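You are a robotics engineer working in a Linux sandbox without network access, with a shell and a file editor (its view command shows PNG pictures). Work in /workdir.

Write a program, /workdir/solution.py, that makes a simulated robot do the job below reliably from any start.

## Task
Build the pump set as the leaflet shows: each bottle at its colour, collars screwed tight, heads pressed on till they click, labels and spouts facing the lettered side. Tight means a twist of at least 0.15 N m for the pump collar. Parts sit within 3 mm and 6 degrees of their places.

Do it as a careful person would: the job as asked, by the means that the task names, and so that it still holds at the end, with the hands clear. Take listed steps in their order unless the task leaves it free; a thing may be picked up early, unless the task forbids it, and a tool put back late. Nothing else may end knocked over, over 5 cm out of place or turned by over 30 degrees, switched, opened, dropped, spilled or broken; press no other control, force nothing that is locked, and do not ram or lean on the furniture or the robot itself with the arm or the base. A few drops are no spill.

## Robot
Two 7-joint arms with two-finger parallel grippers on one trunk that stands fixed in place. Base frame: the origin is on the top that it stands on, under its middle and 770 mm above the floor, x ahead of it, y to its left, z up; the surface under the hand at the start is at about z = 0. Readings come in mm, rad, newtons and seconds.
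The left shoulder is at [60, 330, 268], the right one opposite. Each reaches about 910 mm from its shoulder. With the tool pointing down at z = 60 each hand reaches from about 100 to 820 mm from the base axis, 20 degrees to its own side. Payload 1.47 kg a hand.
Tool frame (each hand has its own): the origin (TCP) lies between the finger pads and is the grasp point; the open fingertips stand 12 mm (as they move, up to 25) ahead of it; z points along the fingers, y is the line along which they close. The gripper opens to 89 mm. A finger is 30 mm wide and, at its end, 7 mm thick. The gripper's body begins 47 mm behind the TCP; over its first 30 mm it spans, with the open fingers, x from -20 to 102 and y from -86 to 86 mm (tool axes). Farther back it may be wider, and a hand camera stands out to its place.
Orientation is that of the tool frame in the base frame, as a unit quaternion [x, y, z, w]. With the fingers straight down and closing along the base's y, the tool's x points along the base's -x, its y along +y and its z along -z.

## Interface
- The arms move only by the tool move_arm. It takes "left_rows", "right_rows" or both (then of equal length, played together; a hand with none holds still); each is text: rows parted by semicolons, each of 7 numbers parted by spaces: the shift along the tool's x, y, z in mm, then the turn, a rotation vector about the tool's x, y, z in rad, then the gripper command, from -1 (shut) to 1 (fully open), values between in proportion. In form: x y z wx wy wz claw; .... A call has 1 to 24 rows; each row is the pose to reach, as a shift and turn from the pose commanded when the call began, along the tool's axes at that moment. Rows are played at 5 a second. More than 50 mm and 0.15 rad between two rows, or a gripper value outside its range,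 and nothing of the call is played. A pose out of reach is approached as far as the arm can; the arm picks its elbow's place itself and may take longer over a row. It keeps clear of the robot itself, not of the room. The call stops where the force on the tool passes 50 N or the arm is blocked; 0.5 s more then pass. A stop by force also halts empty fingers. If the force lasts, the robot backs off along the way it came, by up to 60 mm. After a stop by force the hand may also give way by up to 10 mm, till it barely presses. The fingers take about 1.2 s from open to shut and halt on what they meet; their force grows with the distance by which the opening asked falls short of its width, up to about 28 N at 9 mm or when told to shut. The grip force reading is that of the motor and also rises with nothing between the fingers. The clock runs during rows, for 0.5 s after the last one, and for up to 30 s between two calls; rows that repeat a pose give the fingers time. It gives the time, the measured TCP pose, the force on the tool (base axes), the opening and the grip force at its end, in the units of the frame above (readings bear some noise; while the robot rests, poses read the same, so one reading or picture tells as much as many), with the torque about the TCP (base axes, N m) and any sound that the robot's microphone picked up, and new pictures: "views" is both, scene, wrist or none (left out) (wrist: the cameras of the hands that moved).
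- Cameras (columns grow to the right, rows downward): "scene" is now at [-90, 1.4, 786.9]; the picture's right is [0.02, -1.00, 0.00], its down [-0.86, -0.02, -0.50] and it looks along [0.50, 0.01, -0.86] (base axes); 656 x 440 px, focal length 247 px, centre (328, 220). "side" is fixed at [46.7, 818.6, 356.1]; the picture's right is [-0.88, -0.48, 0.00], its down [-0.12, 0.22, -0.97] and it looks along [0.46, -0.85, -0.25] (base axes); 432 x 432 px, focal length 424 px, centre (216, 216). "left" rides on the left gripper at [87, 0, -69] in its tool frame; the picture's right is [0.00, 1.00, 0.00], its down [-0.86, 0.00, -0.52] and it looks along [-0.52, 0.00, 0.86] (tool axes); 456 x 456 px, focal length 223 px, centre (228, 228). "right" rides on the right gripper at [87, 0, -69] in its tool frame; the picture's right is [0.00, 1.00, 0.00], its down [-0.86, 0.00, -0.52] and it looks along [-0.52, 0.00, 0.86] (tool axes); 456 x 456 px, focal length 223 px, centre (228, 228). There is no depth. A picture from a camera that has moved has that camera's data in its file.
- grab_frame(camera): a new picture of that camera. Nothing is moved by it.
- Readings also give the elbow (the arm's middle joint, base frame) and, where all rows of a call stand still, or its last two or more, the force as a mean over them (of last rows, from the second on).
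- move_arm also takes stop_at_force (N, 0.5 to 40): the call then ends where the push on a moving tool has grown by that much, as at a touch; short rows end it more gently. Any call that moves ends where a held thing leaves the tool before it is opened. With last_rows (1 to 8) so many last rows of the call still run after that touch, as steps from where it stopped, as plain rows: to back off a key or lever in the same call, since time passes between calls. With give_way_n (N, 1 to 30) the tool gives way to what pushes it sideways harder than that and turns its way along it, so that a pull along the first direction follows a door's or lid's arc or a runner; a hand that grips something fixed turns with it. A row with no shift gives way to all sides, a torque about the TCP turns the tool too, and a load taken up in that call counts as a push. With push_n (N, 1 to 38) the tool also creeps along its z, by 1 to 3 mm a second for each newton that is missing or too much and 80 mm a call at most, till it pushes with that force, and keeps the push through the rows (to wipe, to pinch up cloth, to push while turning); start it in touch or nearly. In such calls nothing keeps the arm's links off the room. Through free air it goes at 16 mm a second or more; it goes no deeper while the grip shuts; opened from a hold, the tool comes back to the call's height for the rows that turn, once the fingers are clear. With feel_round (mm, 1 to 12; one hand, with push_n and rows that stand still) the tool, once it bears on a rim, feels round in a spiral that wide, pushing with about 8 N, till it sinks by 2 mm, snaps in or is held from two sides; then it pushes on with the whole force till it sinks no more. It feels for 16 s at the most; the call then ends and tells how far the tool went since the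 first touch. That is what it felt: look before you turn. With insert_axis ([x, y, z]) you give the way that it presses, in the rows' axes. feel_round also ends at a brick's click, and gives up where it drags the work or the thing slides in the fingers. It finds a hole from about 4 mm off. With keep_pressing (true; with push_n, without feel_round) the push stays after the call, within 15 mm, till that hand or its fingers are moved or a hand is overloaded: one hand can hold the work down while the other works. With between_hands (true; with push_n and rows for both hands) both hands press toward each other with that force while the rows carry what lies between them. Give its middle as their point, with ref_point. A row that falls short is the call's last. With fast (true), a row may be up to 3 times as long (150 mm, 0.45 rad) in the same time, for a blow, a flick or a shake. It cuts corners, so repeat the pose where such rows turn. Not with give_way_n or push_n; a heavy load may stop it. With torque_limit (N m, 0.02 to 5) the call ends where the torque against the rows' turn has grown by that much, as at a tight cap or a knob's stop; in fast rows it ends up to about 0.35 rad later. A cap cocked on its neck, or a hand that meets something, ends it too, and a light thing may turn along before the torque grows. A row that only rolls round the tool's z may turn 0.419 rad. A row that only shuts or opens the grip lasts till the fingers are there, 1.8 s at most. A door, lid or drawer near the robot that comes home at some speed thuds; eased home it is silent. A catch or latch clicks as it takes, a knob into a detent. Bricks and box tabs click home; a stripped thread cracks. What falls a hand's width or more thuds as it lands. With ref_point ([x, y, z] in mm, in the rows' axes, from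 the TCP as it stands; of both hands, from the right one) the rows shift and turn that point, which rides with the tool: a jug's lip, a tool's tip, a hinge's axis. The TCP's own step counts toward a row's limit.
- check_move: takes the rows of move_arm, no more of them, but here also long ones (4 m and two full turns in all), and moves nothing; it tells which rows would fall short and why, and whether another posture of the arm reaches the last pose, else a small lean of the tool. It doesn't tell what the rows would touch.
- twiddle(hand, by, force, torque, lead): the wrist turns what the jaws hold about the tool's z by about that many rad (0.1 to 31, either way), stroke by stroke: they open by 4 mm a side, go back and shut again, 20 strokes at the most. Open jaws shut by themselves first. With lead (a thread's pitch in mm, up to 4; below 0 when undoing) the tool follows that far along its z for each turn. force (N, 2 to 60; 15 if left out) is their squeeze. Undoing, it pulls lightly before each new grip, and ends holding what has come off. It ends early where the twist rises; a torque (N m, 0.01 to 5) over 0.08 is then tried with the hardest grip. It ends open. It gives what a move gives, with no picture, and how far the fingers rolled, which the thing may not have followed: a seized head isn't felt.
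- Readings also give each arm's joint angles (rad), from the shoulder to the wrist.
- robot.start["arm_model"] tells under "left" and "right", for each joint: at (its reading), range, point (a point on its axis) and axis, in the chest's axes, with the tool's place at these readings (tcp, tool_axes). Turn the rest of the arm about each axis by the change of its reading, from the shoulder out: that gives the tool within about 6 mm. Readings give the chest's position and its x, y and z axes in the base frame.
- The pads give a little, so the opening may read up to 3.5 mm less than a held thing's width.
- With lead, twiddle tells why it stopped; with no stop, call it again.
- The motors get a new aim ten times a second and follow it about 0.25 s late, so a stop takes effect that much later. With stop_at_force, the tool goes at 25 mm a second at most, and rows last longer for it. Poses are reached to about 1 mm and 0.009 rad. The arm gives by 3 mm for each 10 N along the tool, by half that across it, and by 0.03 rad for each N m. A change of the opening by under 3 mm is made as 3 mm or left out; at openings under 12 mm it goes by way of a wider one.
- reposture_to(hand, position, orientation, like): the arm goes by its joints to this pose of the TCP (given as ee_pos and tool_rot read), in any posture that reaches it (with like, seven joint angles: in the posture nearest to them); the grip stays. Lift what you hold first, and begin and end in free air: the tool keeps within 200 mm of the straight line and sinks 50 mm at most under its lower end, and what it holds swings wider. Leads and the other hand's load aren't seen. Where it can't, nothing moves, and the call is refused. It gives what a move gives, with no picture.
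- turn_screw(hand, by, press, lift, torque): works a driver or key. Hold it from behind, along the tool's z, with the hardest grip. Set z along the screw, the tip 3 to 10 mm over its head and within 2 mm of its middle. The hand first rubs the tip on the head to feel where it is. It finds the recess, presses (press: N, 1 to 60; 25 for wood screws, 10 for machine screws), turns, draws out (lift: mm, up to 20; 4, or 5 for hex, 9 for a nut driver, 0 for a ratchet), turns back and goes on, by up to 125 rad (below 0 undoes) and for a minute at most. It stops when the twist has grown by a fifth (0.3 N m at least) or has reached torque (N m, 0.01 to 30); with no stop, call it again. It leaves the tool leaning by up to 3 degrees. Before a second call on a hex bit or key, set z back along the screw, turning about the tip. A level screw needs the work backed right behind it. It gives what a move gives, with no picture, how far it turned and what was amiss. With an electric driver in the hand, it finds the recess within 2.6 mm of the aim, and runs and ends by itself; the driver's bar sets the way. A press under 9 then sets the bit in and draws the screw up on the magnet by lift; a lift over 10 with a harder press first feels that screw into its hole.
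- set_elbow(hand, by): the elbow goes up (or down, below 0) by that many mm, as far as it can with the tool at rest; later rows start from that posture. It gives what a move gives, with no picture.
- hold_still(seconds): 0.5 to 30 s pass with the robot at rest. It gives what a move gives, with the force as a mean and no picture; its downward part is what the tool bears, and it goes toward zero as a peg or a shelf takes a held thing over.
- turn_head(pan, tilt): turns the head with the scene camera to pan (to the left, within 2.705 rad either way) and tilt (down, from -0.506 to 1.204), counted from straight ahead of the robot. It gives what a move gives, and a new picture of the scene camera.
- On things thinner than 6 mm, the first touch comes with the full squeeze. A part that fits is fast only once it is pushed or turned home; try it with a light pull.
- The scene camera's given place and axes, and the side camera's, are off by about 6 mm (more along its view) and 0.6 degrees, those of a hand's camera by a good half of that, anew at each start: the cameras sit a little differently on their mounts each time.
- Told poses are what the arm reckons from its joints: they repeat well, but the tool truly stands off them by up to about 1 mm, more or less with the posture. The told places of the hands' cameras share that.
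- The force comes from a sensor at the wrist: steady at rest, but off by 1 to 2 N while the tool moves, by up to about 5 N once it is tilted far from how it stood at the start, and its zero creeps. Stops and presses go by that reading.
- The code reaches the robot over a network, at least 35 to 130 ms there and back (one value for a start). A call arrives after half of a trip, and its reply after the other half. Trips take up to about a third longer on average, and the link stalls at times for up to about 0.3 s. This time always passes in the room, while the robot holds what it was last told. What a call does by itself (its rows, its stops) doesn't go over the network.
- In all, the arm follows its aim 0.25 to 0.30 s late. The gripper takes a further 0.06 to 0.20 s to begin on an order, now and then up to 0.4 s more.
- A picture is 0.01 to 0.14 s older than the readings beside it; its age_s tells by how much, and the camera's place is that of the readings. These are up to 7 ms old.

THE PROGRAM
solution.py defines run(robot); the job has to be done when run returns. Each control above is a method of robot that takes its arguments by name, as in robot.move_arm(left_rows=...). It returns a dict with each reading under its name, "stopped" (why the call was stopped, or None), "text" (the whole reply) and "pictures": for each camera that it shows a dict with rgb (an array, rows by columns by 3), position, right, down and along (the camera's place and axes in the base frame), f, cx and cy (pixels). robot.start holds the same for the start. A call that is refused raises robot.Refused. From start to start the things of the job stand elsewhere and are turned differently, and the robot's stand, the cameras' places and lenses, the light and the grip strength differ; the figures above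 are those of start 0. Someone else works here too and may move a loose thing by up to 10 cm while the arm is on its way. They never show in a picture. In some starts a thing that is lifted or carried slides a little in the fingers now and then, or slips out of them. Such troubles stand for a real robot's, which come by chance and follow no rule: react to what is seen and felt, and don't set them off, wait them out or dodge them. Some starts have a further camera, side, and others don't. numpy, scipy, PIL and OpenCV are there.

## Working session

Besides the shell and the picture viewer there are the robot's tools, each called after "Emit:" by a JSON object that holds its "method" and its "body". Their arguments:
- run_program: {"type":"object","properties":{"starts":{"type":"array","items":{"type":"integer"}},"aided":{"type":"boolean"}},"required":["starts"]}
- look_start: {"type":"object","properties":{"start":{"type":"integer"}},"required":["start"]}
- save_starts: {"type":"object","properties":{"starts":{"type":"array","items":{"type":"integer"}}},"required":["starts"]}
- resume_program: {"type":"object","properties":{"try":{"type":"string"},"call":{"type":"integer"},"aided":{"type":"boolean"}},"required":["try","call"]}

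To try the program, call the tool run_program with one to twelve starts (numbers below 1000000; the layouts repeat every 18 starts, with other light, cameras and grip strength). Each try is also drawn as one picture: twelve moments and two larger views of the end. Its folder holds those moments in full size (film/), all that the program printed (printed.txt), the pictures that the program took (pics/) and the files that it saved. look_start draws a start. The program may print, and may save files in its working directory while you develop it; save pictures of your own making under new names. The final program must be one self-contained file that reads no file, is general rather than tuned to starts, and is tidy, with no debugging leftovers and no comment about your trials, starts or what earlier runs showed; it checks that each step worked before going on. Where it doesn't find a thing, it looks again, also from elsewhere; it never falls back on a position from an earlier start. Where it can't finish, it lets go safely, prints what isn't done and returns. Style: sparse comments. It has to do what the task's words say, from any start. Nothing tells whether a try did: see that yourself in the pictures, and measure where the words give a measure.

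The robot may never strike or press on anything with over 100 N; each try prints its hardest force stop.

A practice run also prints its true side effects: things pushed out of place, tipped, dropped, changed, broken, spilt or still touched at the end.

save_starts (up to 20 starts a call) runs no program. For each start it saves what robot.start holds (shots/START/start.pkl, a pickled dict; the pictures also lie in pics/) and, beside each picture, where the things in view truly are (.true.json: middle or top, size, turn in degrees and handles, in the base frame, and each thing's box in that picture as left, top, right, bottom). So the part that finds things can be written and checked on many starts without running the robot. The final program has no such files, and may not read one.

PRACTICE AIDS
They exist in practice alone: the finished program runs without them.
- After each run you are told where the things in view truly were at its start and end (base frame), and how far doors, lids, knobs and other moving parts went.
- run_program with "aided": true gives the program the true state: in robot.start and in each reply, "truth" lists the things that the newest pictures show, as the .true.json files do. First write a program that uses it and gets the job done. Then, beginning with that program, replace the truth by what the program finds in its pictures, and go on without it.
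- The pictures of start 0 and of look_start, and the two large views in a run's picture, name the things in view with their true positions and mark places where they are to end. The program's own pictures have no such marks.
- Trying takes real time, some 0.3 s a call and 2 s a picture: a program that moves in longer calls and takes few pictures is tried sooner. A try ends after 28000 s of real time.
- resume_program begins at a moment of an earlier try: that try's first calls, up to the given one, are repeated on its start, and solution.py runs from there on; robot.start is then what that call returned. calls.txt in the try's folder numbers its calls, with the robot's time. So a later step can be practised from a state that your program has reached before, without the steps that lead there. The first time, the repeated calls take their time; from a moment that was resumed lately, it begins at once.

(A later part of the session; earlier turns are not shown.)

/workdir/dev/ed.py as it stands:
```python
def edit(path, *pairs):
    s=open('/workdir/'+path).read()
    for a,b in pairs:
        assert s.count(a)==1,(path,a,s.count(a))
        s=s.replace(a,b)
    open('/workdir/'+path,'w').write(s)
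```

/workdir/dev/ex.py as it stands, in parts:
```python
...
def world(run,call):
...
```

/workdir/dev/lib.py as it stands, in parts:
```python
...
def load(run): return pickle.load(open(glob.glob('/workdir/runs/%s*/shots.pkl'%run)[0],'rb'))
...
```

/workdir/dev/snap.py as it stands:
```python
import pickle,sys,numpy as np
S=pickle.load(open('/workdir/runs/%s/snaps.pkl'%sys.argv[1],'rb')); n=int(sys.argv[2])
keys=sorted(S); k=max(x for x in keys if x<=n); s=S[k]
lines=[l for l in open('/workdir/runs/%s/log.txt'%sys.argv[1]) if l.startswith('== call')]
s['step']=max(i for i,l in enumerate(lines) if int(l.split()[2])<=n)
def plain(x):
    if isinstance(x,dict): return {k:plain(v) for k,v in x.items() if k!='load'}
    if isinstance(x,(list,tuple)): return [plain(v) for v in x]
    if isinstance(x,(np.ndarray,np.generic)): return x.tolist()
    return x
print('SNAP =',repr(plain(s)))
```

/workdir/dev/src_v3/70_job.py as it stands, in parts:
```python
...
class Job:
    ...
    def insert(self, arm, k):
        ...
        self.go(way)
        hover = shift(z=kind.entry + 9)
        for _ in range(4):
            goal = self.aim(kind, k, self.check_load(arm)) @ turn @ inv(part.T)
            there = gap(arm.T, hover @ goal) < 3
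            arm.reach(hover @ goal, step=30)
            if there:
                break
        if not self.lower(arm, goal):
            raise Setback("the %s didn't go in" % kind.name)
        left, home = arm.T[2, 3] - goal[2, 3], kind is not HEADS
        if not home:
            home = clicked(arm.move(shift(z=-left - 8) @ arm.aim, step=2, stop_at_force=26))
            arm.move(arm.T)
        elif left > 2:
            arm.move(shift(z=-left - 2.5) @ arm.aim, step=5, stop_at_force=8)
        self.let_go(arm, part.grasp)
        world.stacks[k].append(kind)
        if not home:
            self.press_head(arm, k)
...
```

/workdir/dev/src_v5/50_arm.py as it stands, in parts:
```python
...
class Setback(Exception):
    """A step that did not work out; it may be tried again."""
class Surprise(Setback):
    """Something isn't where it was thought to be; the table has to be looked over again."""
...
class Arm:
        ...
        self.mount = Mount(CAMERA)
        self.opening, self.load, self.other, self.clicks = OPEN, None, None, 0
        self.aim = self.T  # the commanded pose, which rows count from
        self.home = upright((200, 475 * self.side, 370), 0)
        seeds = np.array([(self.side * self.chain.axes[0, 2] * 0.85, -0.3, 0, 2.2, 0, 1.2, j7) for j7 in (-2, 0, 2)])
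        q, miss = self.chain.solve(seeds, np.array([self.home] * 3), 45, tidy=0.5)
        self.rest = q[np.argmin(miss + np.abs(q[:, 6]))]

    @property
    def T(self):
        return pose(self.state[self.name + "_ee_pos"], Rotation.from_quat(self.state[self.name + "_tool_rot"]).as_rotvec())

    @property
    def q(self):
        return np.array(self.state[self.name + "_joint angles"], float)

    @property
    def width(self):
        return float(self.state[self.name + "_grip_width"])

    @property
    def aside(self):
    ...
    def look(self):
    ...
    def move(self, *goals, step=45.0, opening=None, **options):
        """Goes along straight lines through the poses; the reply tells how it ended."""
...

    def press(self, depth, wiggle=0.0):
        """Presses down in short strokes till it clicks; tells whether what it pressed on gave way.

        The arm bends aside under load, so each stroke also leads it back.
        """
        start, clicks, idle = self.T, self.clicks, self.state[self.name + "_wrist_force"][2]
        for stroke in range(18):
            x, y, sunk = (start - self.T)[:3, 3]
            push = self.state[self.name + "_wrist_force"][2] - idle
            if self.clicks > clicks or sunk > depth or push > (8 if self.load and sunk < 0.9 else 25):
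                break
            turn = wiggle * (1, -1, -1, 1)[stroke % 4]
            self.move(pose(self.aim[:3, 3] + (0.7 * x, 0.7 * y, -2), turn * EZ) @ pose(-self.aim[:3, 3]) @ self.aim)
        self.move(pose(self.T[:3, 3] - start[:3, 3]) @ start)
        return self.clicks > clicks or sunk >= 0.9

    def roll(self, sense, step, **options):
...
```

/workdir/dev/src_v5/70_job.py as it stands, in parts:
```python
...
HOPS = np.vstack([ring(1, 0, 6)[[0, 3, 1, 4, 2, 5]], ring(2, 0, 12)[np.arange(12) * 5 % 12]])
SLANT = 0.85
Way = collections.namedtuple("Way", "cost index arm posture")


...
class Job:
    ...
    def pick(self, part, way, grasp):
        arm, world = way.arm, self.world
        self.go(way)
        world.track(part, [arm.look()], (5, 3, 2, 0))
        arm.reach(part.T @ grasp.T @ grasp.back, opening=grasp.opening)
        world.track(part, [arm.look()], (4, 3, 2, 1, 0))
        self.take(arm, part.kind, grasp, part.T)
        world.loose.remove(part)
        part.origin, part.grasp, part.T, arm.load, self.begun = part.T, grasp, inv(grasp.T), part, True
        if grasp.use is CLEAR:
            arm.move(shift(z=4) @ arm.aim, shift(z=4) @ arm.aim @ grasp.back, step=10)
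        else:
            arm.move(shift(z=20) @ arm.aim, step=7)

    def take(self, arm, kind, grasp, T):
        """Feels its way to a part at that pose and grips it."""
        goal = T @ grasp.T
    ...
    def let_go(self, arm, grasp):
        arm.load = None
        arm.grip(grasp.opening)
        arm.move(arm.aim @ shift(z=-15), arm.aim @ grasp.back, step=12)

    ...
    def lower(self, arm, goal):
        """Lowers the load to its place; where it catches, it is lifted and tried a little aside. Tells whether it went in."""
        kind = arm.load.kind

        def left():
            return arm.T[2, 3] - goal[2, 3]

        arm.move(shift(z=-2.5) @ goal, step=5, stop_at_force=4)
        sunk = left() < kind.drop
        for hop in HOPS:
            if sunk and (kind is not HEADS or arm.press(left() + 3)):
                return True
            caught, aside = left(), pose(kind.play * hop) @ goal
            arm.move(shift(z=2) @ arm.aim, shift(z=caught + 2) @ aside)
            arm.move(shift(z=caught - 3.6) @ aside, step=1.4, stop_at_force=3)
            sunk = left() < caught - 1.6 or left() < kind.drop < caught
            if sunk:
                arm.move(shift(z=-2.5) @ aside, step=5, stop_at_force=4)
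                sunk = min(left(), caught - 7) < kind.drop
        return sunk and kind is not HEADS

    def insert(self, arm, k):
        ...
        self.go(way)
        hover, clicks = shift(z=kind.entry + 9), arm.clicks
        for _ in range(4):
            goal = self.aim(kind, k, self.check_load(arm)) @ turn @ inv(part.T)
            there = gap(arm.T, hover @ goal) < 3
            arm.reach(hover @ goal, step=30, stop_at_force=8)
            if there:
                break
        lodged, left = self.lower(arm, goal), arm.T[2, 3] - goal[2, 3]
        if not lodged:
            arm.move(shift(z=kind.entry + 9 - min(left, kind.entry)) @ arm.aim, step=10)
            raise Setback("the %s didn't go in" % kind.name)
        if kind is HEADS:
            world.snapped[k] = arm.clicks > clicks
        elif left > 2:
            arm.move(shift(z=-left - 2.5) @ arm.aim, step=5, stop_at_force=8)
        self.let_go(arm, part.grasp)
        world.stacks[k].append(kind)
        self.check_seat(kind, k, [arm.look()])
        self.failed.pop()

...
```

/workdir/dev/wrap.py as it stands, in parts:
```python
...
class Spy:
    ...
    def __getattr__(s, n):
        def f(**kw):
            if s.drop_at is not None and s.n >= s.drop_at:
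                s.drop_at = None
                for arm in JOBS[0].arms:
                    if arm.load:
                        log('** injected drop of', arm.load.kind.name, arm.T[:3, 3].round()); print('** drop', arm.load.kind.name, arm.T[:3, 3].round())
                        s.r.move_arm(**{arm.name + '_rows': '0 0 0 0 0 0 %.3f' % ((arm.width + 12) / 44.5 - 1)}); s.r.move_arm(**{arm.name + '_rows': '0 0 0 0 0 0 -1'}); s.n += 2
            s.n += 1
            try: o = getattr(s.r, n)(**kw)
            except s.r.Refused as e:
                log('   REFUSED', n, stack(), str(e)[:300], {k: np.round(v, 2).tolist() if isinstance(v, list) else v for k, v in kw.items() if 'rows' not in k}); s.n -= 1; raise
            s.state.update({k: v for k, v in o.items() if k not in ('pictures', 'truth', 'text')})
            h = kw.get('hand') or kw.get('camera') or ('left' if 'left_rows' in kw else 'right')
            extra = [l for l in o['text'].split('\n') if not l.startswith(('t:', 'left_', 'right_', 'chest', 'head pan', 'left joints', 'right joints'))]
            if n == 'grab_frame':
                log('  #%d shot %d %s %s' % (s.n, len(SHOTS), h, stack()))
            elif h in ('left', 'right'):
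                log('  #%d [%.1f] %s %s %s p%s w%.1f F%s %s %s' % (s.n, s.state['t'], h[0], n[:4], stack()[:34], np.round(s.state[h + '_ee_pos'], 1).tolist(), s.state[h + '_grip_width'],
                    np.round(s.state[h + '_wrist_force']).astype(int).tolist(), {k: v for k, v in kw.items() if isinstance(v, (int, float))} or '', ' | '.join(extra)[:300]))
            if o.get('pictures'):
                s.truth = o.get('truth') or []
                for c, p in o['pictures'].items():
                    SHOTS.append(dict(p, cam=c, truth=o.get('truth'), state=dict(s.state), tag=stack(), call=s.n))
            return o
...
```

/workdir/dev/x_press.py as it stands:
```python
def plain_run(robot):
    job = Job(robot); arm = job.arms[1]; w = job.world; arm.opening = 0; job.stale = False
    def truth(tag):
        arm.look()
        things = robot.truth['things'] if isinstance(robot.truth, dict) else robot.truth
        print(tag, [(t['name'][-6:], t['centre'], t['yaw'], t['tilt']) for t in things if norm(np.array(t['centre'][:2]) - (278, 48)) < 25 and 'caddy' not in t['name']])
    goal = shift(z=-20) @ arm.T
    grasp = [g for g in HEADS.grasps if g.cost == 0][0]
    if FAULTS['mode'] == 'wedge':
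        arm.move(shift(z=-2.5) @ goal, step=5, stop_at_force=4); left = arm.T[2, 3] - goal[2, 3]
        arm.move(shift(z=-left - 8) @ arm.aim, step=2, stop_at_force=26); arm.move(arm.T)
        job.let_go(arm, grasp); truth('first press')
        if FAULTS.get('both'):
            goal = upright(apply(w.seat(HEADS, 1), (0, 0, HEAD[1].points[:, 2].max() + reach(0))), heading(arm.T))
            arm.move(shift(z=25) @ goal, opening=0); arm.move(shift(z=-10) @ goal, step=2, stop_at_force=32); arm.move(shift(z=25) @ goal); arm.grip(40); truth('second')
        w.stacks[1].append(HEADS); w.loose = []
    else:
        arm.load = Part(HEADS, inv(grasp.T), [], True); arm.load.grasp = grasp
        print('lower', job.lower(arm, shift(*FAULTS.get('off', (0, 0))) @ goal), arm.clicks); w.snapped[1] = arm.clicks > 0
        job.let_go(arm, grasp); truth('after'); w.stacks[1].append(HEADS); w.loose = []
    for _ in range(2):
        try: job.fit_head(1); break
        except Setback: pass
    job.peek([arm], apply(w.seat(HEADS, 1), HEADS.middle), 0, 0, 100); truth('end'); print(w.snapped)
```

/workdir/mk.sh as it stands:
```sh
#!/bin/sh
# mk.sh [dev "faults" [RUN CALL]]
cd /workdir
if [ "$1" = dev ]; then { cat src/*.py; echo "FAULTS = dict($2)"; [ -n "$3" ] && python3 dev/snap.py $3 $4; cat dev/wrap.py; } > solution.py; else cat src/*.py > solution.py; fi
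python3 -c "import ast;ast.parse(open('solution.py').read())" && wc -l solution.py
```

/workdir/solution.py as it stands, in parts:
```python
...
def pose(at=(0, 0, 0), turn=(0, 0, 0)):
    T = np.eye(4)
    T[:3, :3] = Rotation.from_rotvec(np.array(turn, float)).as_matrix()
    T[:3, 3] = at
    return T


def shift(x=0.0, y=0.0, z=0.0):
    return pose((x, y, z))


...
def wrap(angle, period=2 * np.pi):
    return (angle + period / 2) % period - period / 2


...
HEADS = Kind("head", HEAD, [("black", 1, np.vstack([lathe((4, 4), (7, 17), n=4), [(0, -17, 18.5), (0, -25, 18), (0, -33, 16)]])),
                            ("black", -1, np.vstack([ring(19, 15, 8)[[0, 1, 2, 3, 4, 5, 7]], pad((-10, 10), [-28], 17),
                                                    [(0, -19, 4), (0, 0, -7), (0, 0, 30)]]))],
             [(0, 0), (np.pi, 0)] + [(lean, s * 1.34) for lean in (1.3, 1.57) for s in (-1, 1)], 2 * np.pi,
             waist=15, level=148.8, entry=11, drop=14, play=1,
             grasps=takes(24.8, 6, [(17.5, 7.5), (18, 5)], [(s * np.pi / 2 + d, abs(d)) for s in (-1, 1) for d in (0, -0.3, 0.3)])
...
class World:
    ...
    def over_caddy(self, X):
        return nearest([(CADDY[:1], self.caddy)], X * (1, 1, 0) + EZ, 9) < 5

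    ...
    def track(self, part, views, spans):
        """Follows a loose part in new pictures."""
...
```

```bash
cd /workdir/dev; python3 - <<'EOF'
from ed import edit
edit('src/50_arm.py',
('''    @property
    def aside(self):''', '''    @property
    def push(self):
        return float(self.state[self.name + "_wrist_force"][2])

    @property
    def aside(self):'''),
('''start, clicks, idle = self.T, self.clicks, self.state[self.name + "_wrist_force"][2]''', '''start, clicks, idle = self.T, self.clicks, self.push'''),
('''            push = self.state[self.name + "_wrist_force"][2] - idle
            if self.clicks > clicks or sunk > depth or push > (8 if self.load and sunk < 0.9 else 25):''',
'''            if self.clicks > clicks or sunk > depth or self.push - idle > (8 if self.load and sunk < 0.9 else 25):'''))
edit('src/70_job.py',
('''        """Lowers the load to its place; where it catches, it is lifted and tried a little aside. Tells whether it went in."""
        kind = arm.load.kind
''', '''        """Lowers the load to its place; where it catches, it is lifted and tried a little aside. Tells whether it went in."""
        kind, idle = arm.load.kind, arm.push
'''),
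('''        sunk = left() < kind.drop
        for hop in HOPS:
            if sunk and (kind is not HEADS or arm.press(left() + 3)):
                return True
            caught, aside = left(), pose(kind.play * hop) @ goal
            arm.move(shift(z=2) @ arm.aim, shift(z=caught + 2) @ aside)
            arm.move(shift(z=caught - 3.6) @ aside, step=1.4, stop_at_force=3)
            sunk = left() < caught - 1.6 or left() < kind.drop < caught
            if sunk:
                arm.move(shift(z=-2.5) @ aside, step=5, stop_at_force=4)
                sunk = min(left(), caught - 7) < kind.drop
        return sunk and kind is not HEADS
''', '''        if left() < kind.drop and (kind is not HEADS or arm.press(left() + 3)):
            return True
        for hop in HOPS:
            caught, aside = left(), pose(kind.play * hop) @ goal
            arm.move(shift(z=2) @ arm.aim, shift(z=caught + 2) @ aside)
            hooked = kind is HEADS and arm.push < idle - HEFT
            arm.move(shift(z=caught - 3.6) @ aside, step=1.4, stop_at_force=3)
            if hooked or left() < caught - 1.6 or left() < kind.drop < caught:
                arm.move(shift(z=-2.5) @ aside, step=5, stop_at_force=4)
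                if min(left(), caught - 7) < kind.drop:
                    if kind is HEADS:
                        arm.press(left() + 3)
                    return True
        return not self.lift(arm, kind.entry + 9 - min(left(), kind.entry), idle)
'''),
('''        lodged, left = self.lower(arm, goal), arm.T[2, 3] - goal[2, 3]
        if not lodged:
            arm.move(shift(z=kind.entry + 9 - min(left, kind.entry)) @ arm.aim, step=10)
            raise Setback("the %s didn't go in" % kind.name)
        if kind is HEADS:''', '''        if not self.lower(arm, goal):
            raise Setback("the %s didn't go in" % kind.name)
        left = arm.T[2, 3] - goal[2, 3]
        if kind is HEADS:'''),
('''        world.track(part, [arm.look()], (4, 3, 2, 1, 0))
        self.take(arm, part.kind, grasp, part.T)
''', '''        world.track(part, [arm.look()], (4, 3, 2, 1, 0))
        idle = arm.push
        self.take(arm, part.kind, grasp, part.T)
'''),
('''        else:
            arm.move(shift(z=20) @ arm.aim, step=7)

''', '''        elif not self.lift(arm, 20, idle):
            arm.press(14, wiggle=0.13)
            self.let_go(arm, grasp)
            raise Surprise("a head is stuck on its stem")

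    def lift(self, arm, height, idle):
        """Lifts the load and tells whether it came free. A head that takes its bottle along is set back."""
        start = arm.aim
        arm.move(shift(z=height) @ start, step=7)
        stuck = arm.load.kind is HEADS and self.world.over_caddy(start[:3, 3]) and arm.push < idle - HEFT
        if stuck:
            arm.move(start, step=5, stop_at_force=6)
        return not stuck

'''),
('''SLANT = 0.85
''', '''SLANT = 0.85
HEFT = 1.1  # a pull of more newtons than this comes from a bottle
'''))
edit('dev/wrap.py', ("np.round(s.state[h + '_wrist_force']).astype(int).tolist()", "np.round(s.state[h + '_wrist_force'], 1).tolist()"))
EOF
cd ..; ./mk.sh dev "mode='lower'" 038_start201 359; cat dev/x_press.py >> solution.py
```

```text
2099 solution.py
```

Emit:
{"method": "resume_program", "body": {"try": "038_start201", "call": 380, "aided": true}}

```text
start 201: the program ran to its end; ended at 673 s after 45 calls; force stops 0; side effects: none; picture: runs/043_start201/film.png
truly, at the start (base frame, mm): pump caddy middle [276.0, 51.0, 20.0], turned 38.0 degrees; teal pump bottle middle [315.0, 329.0, 64.0], turned 24.0 degrees; dip tube pump middle [411.0, -177.0, 81.0], turned -85.0 degrees; purple pump bottle middle [440.0, 299.0, 64.0], turned -111.0 degrees; dip tube pump middle [417.0, -239.0, 81.0], turned -85.0 degrees; orange pump bottle middle [197.0, 219.0, 61.0], turned 131.0 degrees; dip tube pump middle [423.0, -301.0, 81.0], turned -85.0 degrees; pump collar middle [360.0, -172.0, 18.0], turned 122.0 degrees; pump head middle [189.0, -164.0, 19.0], turned -129.0 degrees; pump collar middle [337.0, -266.0, 18.0], turned -19.0 degrees; pump head middle [282.0, -235.0, 19.0], turned 1.0 degrees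; pump collar middle [329.0, -362.0, 15.0], turned 145.0 degrees; pump head middle [229.0, -333.0, 19.0], turned -127.0 degrees; pump parts rack middle [328.0, -248.0, 56.0], turned -85.0 degrees; leaflet middle [633.0, 132.0, 133.0], turned -76.0 degrees; hair roller middle [300.0, -604.0, 133.0], turned 180.0 degrees
truly, at the end (base frame, mm): pump caddy middle [276.0, 51.0, 20.0], turned 38.0 degrees; teal pump bottle middle [218.0, 6.0, 68.0], turned 39.0 degrees; dip tube pump middle [217.0, 6.0, 93.0], turned -21.0 degrees; purple pump bottle middle [276.0, 51.0, 68.0], turned 36.0 degrees; dip tube pump middle [276.0, 51.0, 93.0], turned -25.0 degrees; orange pump bottle middle [335.0, 96.0, 68.0], turned 39.0 degrees; dip tube pump middle [335.0, 96.0, 93.0], turned -17.0 degrees; pump collar middle [276.0, 51.0, 120.0], turned -128.0 degrees; pump head middle [284.0, 40.0, 161.0], turned 37.0 degrees; pump collar middle [218.0, 6.0, 120.0], turned -85.0 degrees; pump head middle [281.0, -236.0, 19.0], turned 1.0 degrees; pump collar middle [335.0, 96.0, 120.0], turned 157.0 degrees; pump head middle [226.0, -5.0, 160.0], turned 38.0 degrees; bottle board middle [322.0, 291.0, 4.0], turned -88.0 degrees; pump parts rack middle [327.0, -248.0, 56.0], turned -84.0 degrees; leaflet middle [633.0, 132.0, 133.0], turned -76.0 degrees
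lower True 0
after [('bottle', [276.0, 52.0, 68.0], 37.0, 0), ('e pump', [277.0, 51.0, 93.0], -23.0, 0), ('collar', [276.0, 52.0, 120.0], -126.0, 0), ('p head', [285.0, 41.0, 166.0], 37.0, 0)]
end [('bottle', [276.0, 51.0, 68.0], 36.0, 0), ('e pump', [276.0, 51.0, 93.0], -25.0, 0), ('collar', [276.0, 51.0, 120.0], -128.0, 0), ('p head', [284.0, 40.0, 161.0], 37.0, 0)]
[True, True, False]
```

```bash
cd /workdir; grep -v "shot\|repo\|(sup\|peek\|OFF" runs/043_start201/log.txt | cut -c1-170
```

```text
  #1 [625.8] r move lower<plain_run p[274.9, 55.4, 194.2] w24.0 F[-0.6, 0.7, 0.1] {'stop_at_force': 4} stopped in row 5 (right hand): the force on the tool changed by as 
  #2 [626.6] r move press<lower<plain_run p[275.0, 55.4, 194.2] w24.0 F[-1.0, 1.0, 3.6]  
  #3 [627.4] r move press<lower<plain_run p[275.1, 56.0, 194.4] w24.0 F[-1.1, -0.6, 6.7]  
  #4 [628.2] r move press<lower<plain_run p[275.0, 56.2, 194.4] w24.0 F[-0.9, -1.1, 9.8]  
  #5 [629.0] r move press<lower<plain_run p[275.0, 55.9, 194.4] w24.0 F[-0.7, 0.5, 0.2]  
  #6 [630.0] r move lower<plain_run p[275.0, 54.0, 196.5] w24.0 F[-0.7, 0.8, -0.4]  
  #7 [631.3] r move lower<plain_run p[275.4, 54.1, 192.2] w24.0 F[-1.0, -0.3, 2.4] {'stop_at_force': 3} 
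  #8 [632.5] r move lower<plain_run p[275.7, 53.8, 189.0] w24.0 F[-0.5, 0.8, -1.2] {'stop_at_force': 4} stopped in row 2 (right hand): the force on the tool changed by as
  #9 [633.5] r move press<lower<plain_run p[275.9, 54.1, 188.8] w24.0 F[-0.5, 0.3, 1.3]  
  #10 [634.2] r move press<lower<plain_run p[275.2, 54.5, 188.8] w24.0 F[-0.6, -0.7, 5.3]  
  #11 [635.0] r move press<lower<plain_run p[275.9, 54.3, 188.9] w24.0 F[-1.1, -1.5, 8.6]  
  #12 [635.8] r move press<lower<plain_run p[275.4, 54.8, 189.1] w24.0 F[-0.8, 1.0, -1.2]  
  #13 [637.0] r move grip<let_go<plain_run p[275.4, 54.7, 189.6] w36.9 F[-0.7, 0.6, -0.3]  
  #14 [638.6] r move let_go<plain_run p[275.4, 55.0, 234.5] w36.9 F[-0.6, 0.9, -0.3]  
 on_seat head 1 sup 0.00 n 0 off [0. 0. 0.] [284.5  39.6 160.2] err [-0.5 -1.4 -5.8] yaw 37.8/37.0 tilt 0.1/0.0
 on_seat head 1 sup 0.95 n 207 off [0.3 0.1 5.3] [284.4  40.  165.8] err [-0.6 -1.  -0.2] yaw 37.0/37.0 tilt 1.3/0.0
 caddy [275.8  50.7  20. ] err [-0.2 -0.3  0. ] yaw 37.8/38.0 tilt 0.1/0.0
  #28 [655.5] r move reach<regrip<fit_head<plain_run p[275.1, 51.0, 229.5] w36.9 F[-0.5, 0.9, -0.5]  
 caddy [275.7  50.3  20. ] err [-0.3 -0.7  0. ] yaw 37.8/38.0 tilt 0.1/0.0
 on_seat head 1 sup 0.95 n 75 off [ 0.6 -0.2  5.2] [284.5  39.7 165.5] err [-0.5 -1.3 -0.5] yaw 37.2/37.0 tilt 0.1/0.0
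  #30 [657.2] r move take<regrip<fit_head<plain_run p[276.5, 50.8, 216.9] w36.9 F[-0.7, 0.6, -0.4]  
  #31 [658.9] r move take<regrip<fit_head<plain_run p[276.3, 50.6, 189.1] w36.9 F[-0.4, 1.0, -0.3] {'stop_at_force': 6} 
  #32 [660.3] r move grip<take<regrip<fit_head<plain_ru p[276.3, 50.7, 189.3] w24.9 F[-0.4, 1.1, -0.1]  
  #33 [661.1] r move press<fit_head<plain_run p[276.6, 51.1, 189.3] w24.9 F[-1.0, -0.2, 3.4]  
  #34 [661.9] r move press<fit_head<plain_run p[276.5, 51.4, 189.3] w24.9 F[-1.0, -0.5, 5.8]  
  #35 [662.6] r move press<fit_head<plain_run p[276.7, 51.7, 188.9] w24.9 F[-1.2, -1.2, 9.0]  
  #36 [663.4] r move press<fit_head<plain_run p[276.7, 51.4, 188.2] w24.9 F[-1.5, -0.6, 10.7]  
  #37 [664.2] r move press<fit_head<plain_run p[276.2, 50.6, 184.4] w24.9 F[-0.8, 0.7, 7.6]  heard: snap
  #38 [665.1] r move press<fit_head<plain_run p[276.3, 50.5, 184.4] w24.9 F[-0.6, 0.3, 0.2]  
  #39 [666.3] r move grip<let_go<fit_head<plain_run p[276.4, 50.5, 184.3] w36.3 F[-0.7, 0.9, -0.1]  
  #40 [667.9] r move let_go<fit_head<plain_run p[276.4, 50.6, 229.4] w36.3 F[-0.6, 0.7, -0.6]  
end t 673 cpu 4 move errors [0.85 6.02 7.12]
```

```bash
cd /workdir/dev; python3 - <<'EOF'
from ed import edit
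edit('src/50_arm.py',
('''    def press(self, depth, wiggle=0.0):
        """Presses down in short strokes till it clicks; tells whether what it pressed on gave way.
''', '''    def press(self, depth, force=25, wiggle=0.0):
        """Presses down in short strokes till it clicks, or the depth or the force is reached; returns how far it sank.
'''),
('''self.push - idle > (8 if self.load and sunk < 0.9 else 25):''', '''self.push - idle > force:'''),
('''        return self.clicks > clicks or sunk >= 0.9
''', '''        return sunk
'''))
edit('src/70_job.py',
('''        if left() < kind.drop and (kind is not HEADS or arm.press(left() + 3)):
            return True
''', '''        if left() < kind.drop and (kind is not HEADS or self.on_stem(arm, idle)):
            return True
'''),
('''            hooked = kind is HEADS and arm.push < idle - HEFT
''', ''),
('''            if hooked or left() < caught - 1.6''', '''            if left() < caught - 1.6'''),
('''                    if kind is HEADS:
                        arm.press(left() + 3)
''', ''),
('''        return not self.lift(arm, kind.entry + 9 - min(left(), kind.entry), idle)
''', '''        return not self.lift(arm, kind.entry + 9 - min(left(), kind.entry), idle)

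    def on_stem(self, arm, idle):
        """Tells a head that is on its stem from one on the stem's rim: it yields to a light push or withstands a pull."""
        if arm.press(1, force=7) > 1:
            return True
        arm.move(shift(z=3) @ arm.aim)
        held = arm.push < idle - HEFT
        arm.move(shift(z=-3) @ arm.aim, step=1.5)
        return held
'''),
('''        if kind is HEADS:
            world.snapped[k] = arm.clicks > clicks
''', '''        if kind is HEADS:
            if arm.clicks == clicks:
                arm.press(left + 5)
            world.snapped[k] = arm.clicks > clicks
'''))
edit('dev/x_press.py', ("arm.clicks); w.snapped[1]", "arm.clicks); arm.clicks or arm.press(9); w.snapped[1]"))
EOF
cd ..; ./mk.sh dev "mode='lower', off=(0.7,-1.6)" 038_start201 359; cat dev/x_press.py >> solution.py
```

```text
2107 solution.py
```

Emit:
{"method": "resume_program", "body": {"try": "038_start201", "call": 380, "aided": true}}

```text
start 201: the program ran to its end; ended at 642 s after 20 calls; force stops 0; side effects: none; picture: runs/044_start201/film.png
truly, at the start (base frame, mm): pump caddy middle [276.0, 51.0, 20.0], turned 38.0 degrees; teal pump bottle middle [315.0, 329.0, 64.0], turned 24.0 degrees; dip tube pump middle [411.0, -177.0, 81.0], turned -85.0 degrees; purple pump bottle middle [440.0, 299.0, 64.0], turned -111.0 degrees; dip tube pump middle [417.0, -239.0, 81.0], turned -85.0 degrees; orange pump bottle middle [197.0, 219.0, 61.0], turned 131.0 degrees; dip tube pump middle [423.0, -301.0, 81.0], turned -85.0 degrees; pump collar middle [360.0, -172.0, 18.0], turned 122.0 degrees; pump head middle [189.0, -164.0, 19.0], turned -129.0 degrees; pump collar middle [337.0, -266.0, 18.0], turned -19.0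 degrees; pump head middle [282.0, -235.0, 19.0], turned 1.0 degrees; pump collar middle [329.0, -362.0, 15.0], turned 145.0 degrees; pump head middle [229.0, -333.0, 19.0], turned -127.0 degrees; pump parts rack middle [328.0, -248.0, 56.0], turned -85.0 degrees; leaflet middle [633.0, 132.0, 133.0], turned -76.0 degrees; hair roller middle [300.0, -604.0, 133.0], turned 180.0 degrees
truly, at the end (base frame, mm): pump caddy middle [276.0, 51.0, 20.0], turned 38.0 degrees; teal pump bottle middle [218.0, 6.0, 68.0], turned 39.0 degrees; dip tube pump middle [217.0, 6.0, 93.0], turned -21.0 degrees; purple pump bottle middle [276.0, 52.0, 68.0], turned 38.0 degrees; dip tube pump middle [276.0, 51.0, 93.0], turned -23.0 degrees; orange pump bottle middle [335.0, 96.0, 68.0], turned 39.0 degrees; dip tube pump middle [335.0, 96.0, 93.0], turned -17.0 degrees; pump collar middle [276.0, 52.0, 120.0], turned -126.0 degrees; pump head middle [284.0, 41.0, 161.0], turned 38.0 degrees; pump collar middle [218.0, 6.0, 120.0], turned -85.0 degrees; pump head middle [281.0, -236.0, 19.0], turned 1.0 degrees; pump collar middle [335.0, 96.0, 120.0], turned 157.0 degrees; pump head middle [226.0, -5.0, 160.0], turned 38.0 degrees; bottle board middle [322.0, 291.0, 4.0], turned -88.0 degrees; pump parts rack middle [327.0, -248.0, 56.0], turned -84.0 degrees; leaflet middle [633.0, 132.0, 133.0], turned -76.0 degrees
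lower True 0
after [('bottle', [276.0, 52.0, 68.0], 38.0, 0), ('e pump', [276.0, 51.0, 93.0], -23.0, 0), ('collar', [276.0, 52.0, 120.0], -126.0, 0), ('p head', [284.0, 41.0, 161.0], 38.0, 0)]
end [('bottle', [276.0, 52.0, 68.0], 38.0, 0), ('e pump', [276.0, 51.0, 93.0], -23.0, 0), ('collar', [276.0, 52.0, 120.0], -126.0, 0), ('p head', [284.0, 41.0, 161.0], 38.0, 0)]
[True, True, False]
```

```bash
cd /workdir; grep -v "shot\|repo\|(sup\|peek\|OFF" runs/044_start201/log.txt | cut -c1-150; ./mk.sh dev "mode='lower', off=(-0.7,1)" 038_start201 359; cat dev/x_press.py >> solution.py
```

```text
  #1 [625.8] r move lower<plain_run p[275.1, 54.3, 194.1] w24.0 F[-0.5, 0.4, 0.1] {'stop_at_force': 4} stopped in row 5 (right hand): the force on the
  #2 [626.6] r move press<on_stem<lower<plain_run p[275.2, 54.5, 193.1] w24.0 F[-0.8, 0.2, 1.7]  
  #3 [627.4] r move press<on_stem<lower<plain_run p[275.1, 54.5, 192.2] w24.0 F[-0.8, -0.1, 3.0]  
  #4 [628.2] r move press<on_stem<lower<plain_run p[275.0, 54.3, 192.2] w24.0 F[-0.5, 0.4, 0.6]  
  #5 [629.0] r move press<plain_run p[275.1, 54.4, 192.2] w24.0 F[-0.6, 0.2, 2.4]  
  #6 [629.7] r move press<plain_run p[275.5, 54.4, 191.3] w24.0 F[-1.0, -0.7, 4.8]  
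  #7 [630.5] r move press<plain_run p[275.2, 54.7, 190.0] w24.0 F[-0.5, -1.0, 5.3]  
  #8 [631.3] r move press<plain_run p[275.1, 54.7, 189.4] w24.0 F[-0.7, -1.3, 8.0]  
  #9 [632.1] r move press<plain_run p[275.2, 54.5, 188.9] w24.0 F[-0.9, -1.9, 10.2]  
  #10 [632.9] r move press<plain_run p[275.3, 54.5, 187.9] w24.0 F[-1.5, -2.9, 13.0]  
  #11 [633.7] r move press<plain_run p[274.7, 54.1, 184.4] w24.0 F[-0.5, -1.6, 8.0]  heard: snap
  #12 [634.5] r move press<plain_run p[274.3, 53.6, 183.9] w24.0 F[-0.8, 0.7, -1.5]  
  #13 [635.6] r move grip<let_go<plain_run p[274.3, 53.6, 184.9] w36.9 F[-0.7, 0.7, -0.2]  
  #14 [637.2] r move let_go<plain_run p[274.5, 53.7, 229.7] w36.9 F[-0.5, 0.6, -0.3]  
end t 642 cpu 1 move errors [2.   6.57 7.66]
2107 solution.py
```

Emit:
{"method": "resume_program", "body": {"try": "038_start201", "call": 380, "aided": true}}

```text
start 201: the program ran to its end; ended at 661 s after 36 calls; force stops 0; side effects: none; picture: runs/045_start201/film.png
truly, at the start (base frame, mm): pump caddy middle [276.0, 51.0, 20.0], turned 38.0 degrees; teal pump bottle middle [315.0, 329.0, 64.0], turned 24.0 degrees; dip tube pump middle [411.0, -177.0, 81.0], turned -85.0 degrees; purple pump bottle middle [440.0, 299.0, 64.0], turned -111.0 degrees; dip tube pump middle [417.0, -239.0, 81.0], turned -85.0 degrees; orange pump bottle middle [197.0, 219.0, 61.0], turned 131.0 degrees; dip tube pump middle [423.0, -301.0, 81.0], turned -85.0 degrees; pump collar middle [360.0, -172.0, 18.0], turned 122.0 degrees; pump head middle [189.0, -164.0, 19.0], turned -129.0 degrees; pump collar middle [337.0, -266.0, 18.0], turned -19.0 degrees; pump head middle [282.0, -235.0, 19.0], turned 1.0 degrees; pump collar middle [329.0, -362.0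, 15.0], turned 145.0 degrees; pump head middle [229.0, -333.0, 19.0], turned -127.0 degrees; pump parts rack middle [328.0, -248.0, 56.0], turned -85.0 degrees; leaflet middle [633.0, 132.0, 133.0], turned -76.0 degrees; hair roller middle [300.0, -604.0, 133.0], turned 180.0 degrees
truly, at the end (base frame, mm): pump caddy middle [276.0, 51.0, 20.0], turned 38.0 degrees; teal pump bottle middle [218.0, 6.0, 68.0], turned 39.0 degrees; dip tube pump middle [217.0, 6.0, 93.0], turned -21.0 degrees; purple pump bottle middle [276.0, 52.0, 68.0], turned 38.0 degrees; dip tube pump middle [277.0, 52.0, 93.0], turned -23.0 degrees; orange pump bottle middle [335.0, 96.0, 68.0], turned 39.0 degrees; dip tube pump middle [335.0, 96.0, 93.0], turned -17.0 degrees; pump collar middle [276.0, 52.0, 120.0], turned -126.0 degrees; pump head middle [285.0, 41.0, 161.0], turned 37.0 degrees; pump collar middle [218.0, 6.0, 120.0], turned -85.0 degrees; pump head middle [281.0, -236.0, 19.0], turned 1.0 degrees; pump collar middle [335.0, 96.0, 120.0], turned 157.0 degrees; pump head middle [226.0, -5.0, 160.0], turned 38.0 degrees; bottle board middle [322.0, 291.0, 4.0], turned -88.0 degrees; pump parts rack middle [327.0, -248.0, 56.0], turned -84.0 degrees; leaflet middle [633.0, 132.0, 133.0], turned -76.0 degrees
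lower True 0
after [('bottle', [276.0, 52.0, 68.0], 38.0, 0), ('e pump', [277.0, 52.0, 93.0], -23.0, 0), ('collar', [276.0, 52.0, 120.0], -126.0, 0), ('p head', [285.0, 41.0, 161.0], 37.0, 0)]
end [('bottle', [276.0, 52.0, 68.0], 38.0, 0), ('e pump', [277.0, 52.0, 93.0], -23.0, 0), ('collar', [276.0, 52.0, 120.0], -126.0, 0), ('p head', [285.0, 41.0, 161.0], 37.0, 0)]
[True, True, False]
```

```bash
cd /workdir; grep -v "shot\|repo\|(sup\|peek\|OFF" runs/045_start201/log.txt | cut -c1-150
```

```text
  #1 [625.8] r move lower<plain_run p[275.0, 55.5, 194.2] w24.0 F[-0.7, 0.5, 0.0] {'stop_at_force': 4} stopped in row 5 (right hand): the force on the
  #2 [626.6] r move press<on_stem<lower<plain_run p[274.5, 55.9, 194.2] w24.0 F[-0.4, 0.0, 3.3]  
  #3 [627.4] r move press<on_stem<lower<plain_run p[275.1, 55.9, 194.2] w24.0 F[-1.4, -0.5, 6.8]  
  #4 [628.2] r move press<on_stem<lower<plain_run p[275.2, 56.2, 194.5] w24.0 F[-1.1, -1.2, 9.9]  
  #5 [628.9] r move press<on_stem<lower<plain_run p[273.9, 56.3, 194.3] w24.0 F[-0.6, 0.8, 0.2]  
  #6 [629.7] r move on_stem<lower<plain_run p[274.0, 56.1, 197.3] w24.0 F[-0.7, 0.9, -0.6]  
  #7 [630.7] r move on_stem<lower<plain_run p[274.3, 56.4, 194.8] w24.0 F[-0.4, 0.7, -0.3]  
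  #8 [631.7] r move lower<plain_run p[274.2, 56.0, 196.6] w24.0 F[-0.7, 0.8, -0.4]  
  #9 [633.2] r move lower<plain_run p[274.6, 56.3, 194.3] w24.0 F[-0.7, 0.5, 0.3] {'stop_at_force': 3} stopped in row 4 (right hand): the force on the
  #10 [634.2] r move lower<plain_run p[272.2, 55.3, 196.2] w24.0 F[-0.2, 0.7, -0.4]  
  #11 [635.6] r move lower<plain_run p[272.7, 55.4, 194.2] w24.0 F[-0.5, 0.6, 0.3] {'stop_at_force': 3} stopped in row 4 (right hand): the force on th
  #12 [636.6] r move lower<plain_run p[274.9, 56.4, 196.3] w24.0 F[-0.5, 0.8, -0.2]  
  #13 [638.1] r move lower<plain_run p[274.7, 56.5, 194.3] w24.0 F[-0.6, 0.6, 0.0] {'stop_at_force': 3} stopped in row 4 (right hand): the force on th
  #14 [639.1] r move lower<plain_run p[273.7, 54.3, 196.0] w24.0 F[-0.5, 1.2, 0.0]  
  #15 [640.5] r move lower<plain_run p[273.0, 54.9, 194.3] w24.0 F[-0.9, 0.7, 0.1] {'stop_at_force': 3} stopped in row 4 (right hand): the force on th
  #16 [641.5] r move lower<plain_run p[273.3, 55.8, 196.1] w24.0 F[-0.5, 0.8, -0.6]  
  #17 [643.0] r move lower<plain_run p[273.3, 56.5, 194.2] w24.0 F[-0.6, 0.8, 0.3] {'stop_at_force': 3} stopped in row 4 (right hand): the force on th
  #18 [644.0] r move lower<plain_run p[274.1, 54.4, 196.0] w24.0 F[-0.7, 0.8, -0.2]  
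  #19 [645.8] r move lower<plain_run p[274.7, 54.1, 192.1] w24.0 F[-0.5, 0.3, 0.5] {'stop_at_force': 3} stopped in row 4 (right hand): the force on th
  #20 [646.8] r move lower<plain_run p[274.5, 54.1, 190.9] w24.0 F[-0.7, 0.7, -1.2] {'stop_at_force': 4} stopped in row 2 (right hand): the force on t
  #21 [647.6] r move press<plain_run p[274.6, 54.1, 190.4] w24.0 F[-0.8, 0.7, -0.4]  
  #22 [648.4] r move press<plain_run p[274.9, 54.4, 190.4] w24.0 F[-1.0, 0.1, 3.0]  
  #23 [649.2] r move press<plain_run p[274.7, 54.1, 189.9] w24.0 F[-0.6, -0.3, 5.1]  
  #24 [649.9] r move press<plain_run p[275.2, 54.7, 188.9] w24.0 F[-0.6, -1.3, 8.5]  
  #25 [650.7] r move press<plain_run p[275.0, 54.6, 188.6] w24.0 F[-0.2, -1.8, 10.3]  
  #26 [651.5] r move press<plain_run p[275.0, 54.5, 187.9] w24.0 F[-0.7, -2.2, 13.1]  
  #27 [652.3] r move press<plain_run p[274.9, 54.3, 183.9] w24.0 F[0.3, -0.4, 8.1]  heard: snap
  #28 [653.1] r move press<plain_run p[274.8, 54.1, 184.1] w24.0 F[-0.5, 1.1, -1.2]  
  #29 [654.3] r move grip<let_go<plain_run p[274.8, 53.9, 185.2] w36.9 F[-0.5, 0.7, -0.6]  
  #30 [655.9] r move let_go<plain_run p[274.5, 55.1, 230.0] w36.9 F[-0.6, 0.4, -0.4]  
end t 661 cpu 1 move errors [1.34 7.14 8.97]
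```

```bash
cd /workdir; awk '/^  #/{n=$1} /^!!|^\*\*/{print n,$0}' runs/038_start204/log.txt; grep -v "shot\|repo\|(sup\|peek" runs/038_start204/log.txt | awk '/orange bottle.\]/{f=1} f{print; if(++c>95) exit}' | cut -c1-260; cat src/20_shapes.py | tail -42
```

```text
#114 !! Surprise ('the orange bottle has moved',) track<pick<fetch<install
#181 !! Surprise ("the orange bottle wasn't taken",) take<pick<fetch<install
#252 !! Surprise ("the orange bottle wasn't taken",) take<pick<fetch<install
#322 !! Surprise ("the orange bottle wasn't taken",) take<pick<fetch<install
#392 !! Surprise ("the orange bottle wasn't taken",) take<pick<fetch<install
COLOURS = ("teal", "purple", "orange")
THREAD = 6.0

# Each part has its z along its axis and its label or spout toward -y.
BOTTLE = [Piece(np.vstack([rounded(h, (-h, h), (z,), 2.6)[:, (0, 2, 1)]
                           for h, z in ((20.4, 0), (23, 2.6), (23, 91.6), (21.7, 93))])),
          Piece(lathe((12, 93), (12, 112.2))), Piece(ring(9.2, 112.2), DARK, EZ)]

PUMP = [Piece(lathe((2.6, -97), (3.1, -96), (3.1, -38.5), n=16), PALE),
        Piece(lathe((3.6, -38.5), (7.6, -28.5), (7.6, 0), n=24), PALE), Piece(lathe((11.9, 0), (11.9, 2.5)), PALE),
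        Piece(lathe((7.2, 2.5), (7.2, 19.5), n=24), PALE), Piece(lathe((4, 19.5), (4, 34.7), (3.2, 35.7), n=24), PALE)]

PUMP_TOP = [Piece(piece.points) for piece in PUMP[2:]]

COLLAR = [Piece(lathe((16.9, 0), (16.9, 15.5), (15.6, 20))), Piece(ring(8.2, 20), DARK, EZ), Piece(ring(15.5, 20), None, EZ),
          Piece(ring(13.3, 0), DARK, -EZ), Piece(ring(16.8, 0), None, -EZ)]


def tube(*spine):
    return np.vstack([apply(frame(at, way, EX), ring(3.5, 0, 12)) for at, way in spine])


HEAD = [Piece(lathe((8.6, 0), (8.6, 11.3), n=24), DARK),
        Piece(lathe((9, 11.3), (12.2, 13), (12.2, 21.8), (11.2, 22.8))),
        Piece(tube(((0, -10, 18.9), -EY), ((0, -32.5, 17.1), (0, -1, -0.3))), DARK),
        Piece(tube(((0, -32.5, 17.1), (0, -1, -0.3)), ((0, -37.4, 12), (0, -1, -1))), DARK)]

SHELF_TOP, SHELF_Y, PUMP_PITCH, BOARD_TOP = 112.0, 90.0, 62.0, 8.0
BOARD = Piece(box((-105, 105), (-125, 125), (0, BOARD_TOP)))
SHELF = [Piece(box(xs, (65, 115), (low, SHELF_TOP))) for xs, low in (((-100, 100), 104), ((-100, -92), 0), ((92, 100), 0))]
PEGS = [Piece(lathe((3, BOARD_TOP), (3, 19), n=8) + (x, -68, 0)) for x in (-PUMP_PITCH, 0, PUMP_PITCH)]
RACK, RACK_FACES = [BOARD] + SHELF + PEGS, [BOARD, Piece(pad((-100, 100), (65, 115), SHELF_TOP), None, EZ)]
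TRAY = [Piece(box((-50, 50), (-135, 135), (0, BOARD_TOP)))]
TABLE = [Piece(box((-200, 1000), (-1000, 1000), (-30, 0)))]
LEAFLET = [Piece(np.vstack([pad((-210, 210), (-97, 97), 0), pad((-210, 210), (25, 50), 267)]))]
MAST = [Piece(box((-80, 85), (-45, 45), (0, 70))), Piece(box((-130, 25), (-45, 45), (0, 900)))]
# The arms stay within these bounds: walls ahead and to the sides, and a wall shelf on brackets to the right.
BOUNDS = [Piece(box((740, 1200), (-1200, 1200), (0, 1200))), Piece(box((-600, 900), (850, 1200), (0, 1200))),
          Piece(box((-600, 480), (-1200, -360), (715, 1200))),
          Piece(np.vstack([pad((-600, 900), (-1200, -560), 720), pad((-600, 900), (-1200, -720), 480),
                           pad((-600, 900), (-1200, -720), 0)]))]
FEET = [Piece(lathe((66, 0), (66, 10), (50, 40), (50, 130), (62, 260), n=12) + (60, y, 0)) for y in (-330, 330)]
```

```bash
cd /workdir; grep -v "shot\|repo\|(sup\|peek" runs/038_start204/log.txt | awk '/examined orange/{f=1} f{print; if(++c>110) exit}' | grep -v "^     \(pump\|collar\|head\)\|caddy" | cut -c1-330 | head -70
```

```text
 examined orange bottle [172.8 216.1  24.1] yaw 79.7 tilt 90.7
 plan orange bottle ('left', np.float64(5.9), 'to pass it to the other hand', 'lean 30', array([ 0.5 , -0.71,  0.  ,  2.62,  0.19,  1.71,  0.5 ]))
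  #110 [186.8] l move rise<travel<go<pick<fetch<install p[189.9, 183.3, 226.1] w63.6 F[0, 0, 0]  
 track orange bottle [172.9 215.9  24.7] yaw 65.4 tilt 91.3 (no truth)
  #113 [189.6] l move reach<pick<fetch<install p[169.9, 213.6, 73.1] w63.6 F[-1, 0, 1]  
!! Surprise ('the orange bottle has moved',) track<pick<fetch<install
  #115 [191.1] l move rise<survey p[169.7, 213.8, 233.8] w63.6 F[-1, 0, 1]  
  #116 [192.5] l move grip<survey p[169.8, 213.8, 233.6] w88.5 F[-1, 0, 1]  
 on_seat orange bottle 2 sup 0.34 n 404 off [-1.9  1.5 24.8] [372.3 -57.9  36.7] yaw -66.2 tilt 1.2 (no truth)
     orange bottle [120.3 206.6  23.1] yaw -93.0 tilt 90.1 False
 examined orange bottle [121.3 208.8  24. ] yaw 67.1 tilt 90.7
 plan orange bottle ('left', np.float64(7.8), 'to pass it to the other hand', 'lean 29', array([ 0.36, -0.28,  0.2 ,  2.51, -2.85, -1.38, -2.72]))
  #170 [277.6] l move rise<travel<go<pick<fetch<install p[117.5, 150.2, 225.9] w88.5 F[0, 0, 1]  
 track orange bottle [122.1 207.7  24.6] yaw 31.8 tilt 91.3 (no truth)
  #176 [286.0] l move reach<pick<fetch<install p[119.4, 207.3, 72.8] w63.6 F[-1, 0, 2]  
 track orange bottle [122.6 207.3  25. ] yaw 9.4 tilt 91.7 (no truth)
  #178 [287.1] l move take<pick<fetch<install p[110.9, 207.0, 58.7] w63.6 F[-1, 0, 1]  
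  #179 [288.6] l move take<pick<fetch<install p[104.0, 206.9, 45.1] w63.6 F[-1, 0, 1] {'stop_at_force': 6} left hand out of reach, approached as far as the arm can: row 4 (row 4: the arm would meet the robot's body; short by 7.0 mm and 0.0 rad)
   OFF by [ 6.1 -0.  11.1]
  #180 [289.4] l move grip<let_go<take<pick<fetch<instal p[104.2, 206.8, 45.2] w63.6 F[-1, 0, 1]  
  #181 [291.1] l move let_go<take<pick<fetch<install p[125.5, 207.4, 84.7] w63.6 F[-1, 0, 1]  
!! Surprise ("the orange bottle wasn't taken",) take<pick<fetch<install
  #182 [292.5] l move rise<survey p[125.0, 207.4, 233.4] w63.6 F[-1, 0, 1]  
  #183 [293.7] l move grip<survey p[125.1, 207.3, 233.3] w88.5 F[-1, 0, 1]  
 on_seat orange bottle 2 sup 0.34 n 403 off [-1.4  1.3 24.1] [372.2 -58.   35.9] yaw -65.9 tilt 0.9 (no truth)
     orange bottle [121.3 206.4  25.1] yaw -90.0 tilt 89.8 False
 examined orange bottle [121.1 208.1  24.1] yaw 87.1 tilt 90.2
 plan orange bottle ('left', np.float64(7.5), 'to pass it to the other hand', 'lean 30', array([ 0.91, -0.25, -0.23,  2.48, -2.92, -1.36,  0.62]))
  #240 [384.8] l move rise<travel<go<pick<fetch<install p[119.5, 147.9, 226.4] w88.5 F[0, 0, 0]  
 track orange bottle [121.1 209.   24.2] yaw 85.8 tilt 90.3 (no truth)
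  #247 [395.0] l move reach<pick<fetch<install p[119.3, 206.1, 72.4] w63.6 F[-1, 0, 1]  
 track orange bottle [122.2 209.2  25.2] yaw 77.0 tilt 90.9 (no truth)
  #249 [396.1] l move take<pick<fetch<install p[111.3, 206.7, 59.0] w63.6 F[-1, 0, 1]  
  #250 [397.9] l move take<pick<fetch<install p[101.1, 207.5, 40.7] w63.6 F[-1, 0, 1] {'stop_at_force': 6} left hand out of reach, approached as far as the arm can: row 5 (row 5: the arm would meet the robot's body; short by 7.0 mm and 0.0 rad)
   OFF by [ 3.4 -0.8  6.2]
  #251 [398.7] l move grip<let_go<take<pick<fetch<instal p[101.1, 207.5, 40.7] w63.6 F[-1, 0, 1]  
  #252 [400.3] l move let_go<take<pick<fetch<install p[123.1, 205.8, 80.3] w63.6 F[-1, 0, 1]  
!! Surprise ("the orange bottle wasn't taken",) take<pick<fetch<install
  #253 [401.7] l move rise<survey p[122.5, 206.1, 233.5] w63.6 F[-1, 0, 1]  
  #254 [403.1] l move grip<survey p[122.5, 206.0, 233.6] w88.5 F[-1, 0, 1]  
 on_seat orange bottle 2 sup 0.36 n 301 off [-0.1  1.  11.4] [372.3 -58.5  23.3] yaw -66.3 tilt 0.7 (no truth)
     orange bottle [121.4 206.8  24.9] yaw -90.1 tilt 89.9 False
 examined orange bottle [121.1 208.1  24.7] yaw 73.9 tilt 91.0
 plan orange bottle ('left', np.float64(9.3), 'to pass it to the other hand', 'lean 29', array([ 0.5 , -0.26,  0.13,  2.49, -2.87, -1.37, -2.64]))
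  #311 [493.0] l move rise<travel<go<pick<fetch<install p[119.8, 148.5, 225.4] w88.5 F[0, 1, 0]  
 track orange bottle [122.  207.9  25. ] yaw 65.3 tilt 91.4 (no truth)
  #317 [501.2] l move reach<pick<fetch<install p[118.9, 205.4, 73.3] w63.6 F[-1, 0, 1]  
 track orange bottle [121.9 207.3  24.5] yaw 73.8 tilt 90.5 (no truth)
  #319 [502.4] l move take<pick<fetch<install p[110.9, 206.2, 58.6] w63.6 F[-2, 0, 1]  
  #320 [504.1] l move take<pick<fetch<install p[101.3, 206.9, 40.4] w63.6 F[-1, 0, 1] {'stop_at_force': 6} left hand out of reach, approached as far as the arm can: row 5 (row 5: the arm would meet the robot's body; short by 8.0 mm and 0.0 rad)
   OFF by [ 3.8 -0.2  6.4]
  #321 [504.9] l move grip<let_go<take<pick<fetch<instal p[101.4, 206.8, 40.4] w63.6 F[-1, 0, 1]  
  #322 [506.5] l move let_go<take<pick<fetch<install p[123.4, 205.3, 79.9] w63.6 F[-1, 0, 1]  
!! Surprise ("the orange bottle wasn't taken",) take<pick<fetch<install
  #323 [507.9] l move rise<survey p[123.3, 206.2, 233.8] w63.6 F[-1, 0, 1]  
  #324 [509.4] l move grip<survey p[123.4, 206.3, 233.9] w88.5 F[-2, 0, 1]  
 on_seat orange bottle 2 sup 0.37 n 301 off [-1.5  1.  10.3] [372.1 -58.4  22.3] yaw -66.0 tilt 0.2 (no truth)
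     orange bottle [120.3 206.8  25.3] yaw -90.2 tilt 91.8 False
 examined orange bottle [121.8 208.7  23.9] yaw 92.3 tilt 89.8
 plan orange bottle ('left', np.float64(9.5), 'to pass it to the other hand', 'lean 31', array([ 0.93, -0.23, -0.25,  2.47, -2.92, -1.36,  0.64]))
  #381 [598.7] l move rise<travel<go<pick<fetch<install p[118.2, 146.7, 226.5] w88.5 F[0, 0, 0]  
 track orange bottle [121.2 210.5  24.2] yaw 89.9 tilt 90.1 (no truth)
  #387 [606.9] l move reach<pick<fetch<install p[119.8, 206.4, 72.6] w63.6 F[-1, 0, 1]  
 track orange bottle [120.1 209.5  25.6] yaw 74.6 tilt 91.3 (no truth)
  #389 [608.0] l move take<pick<fetch<install p[108.7, 206.7, 59.4] w63.6 F[-1, 0, 0]  
  #390 [609.7] l move take<pick<fetch<install p[99.2, 208.0, 41.4] w63.6 F[-1, 0, 1] {'stop_at_force': 6} left hand out of reach, approached as far as the arm can: row 5 (row 5: the arm would meet the robot's body; short by 8.0 mm and 0.0 rad)
   OFF by [ 3.7 -0.4  6.6]
```

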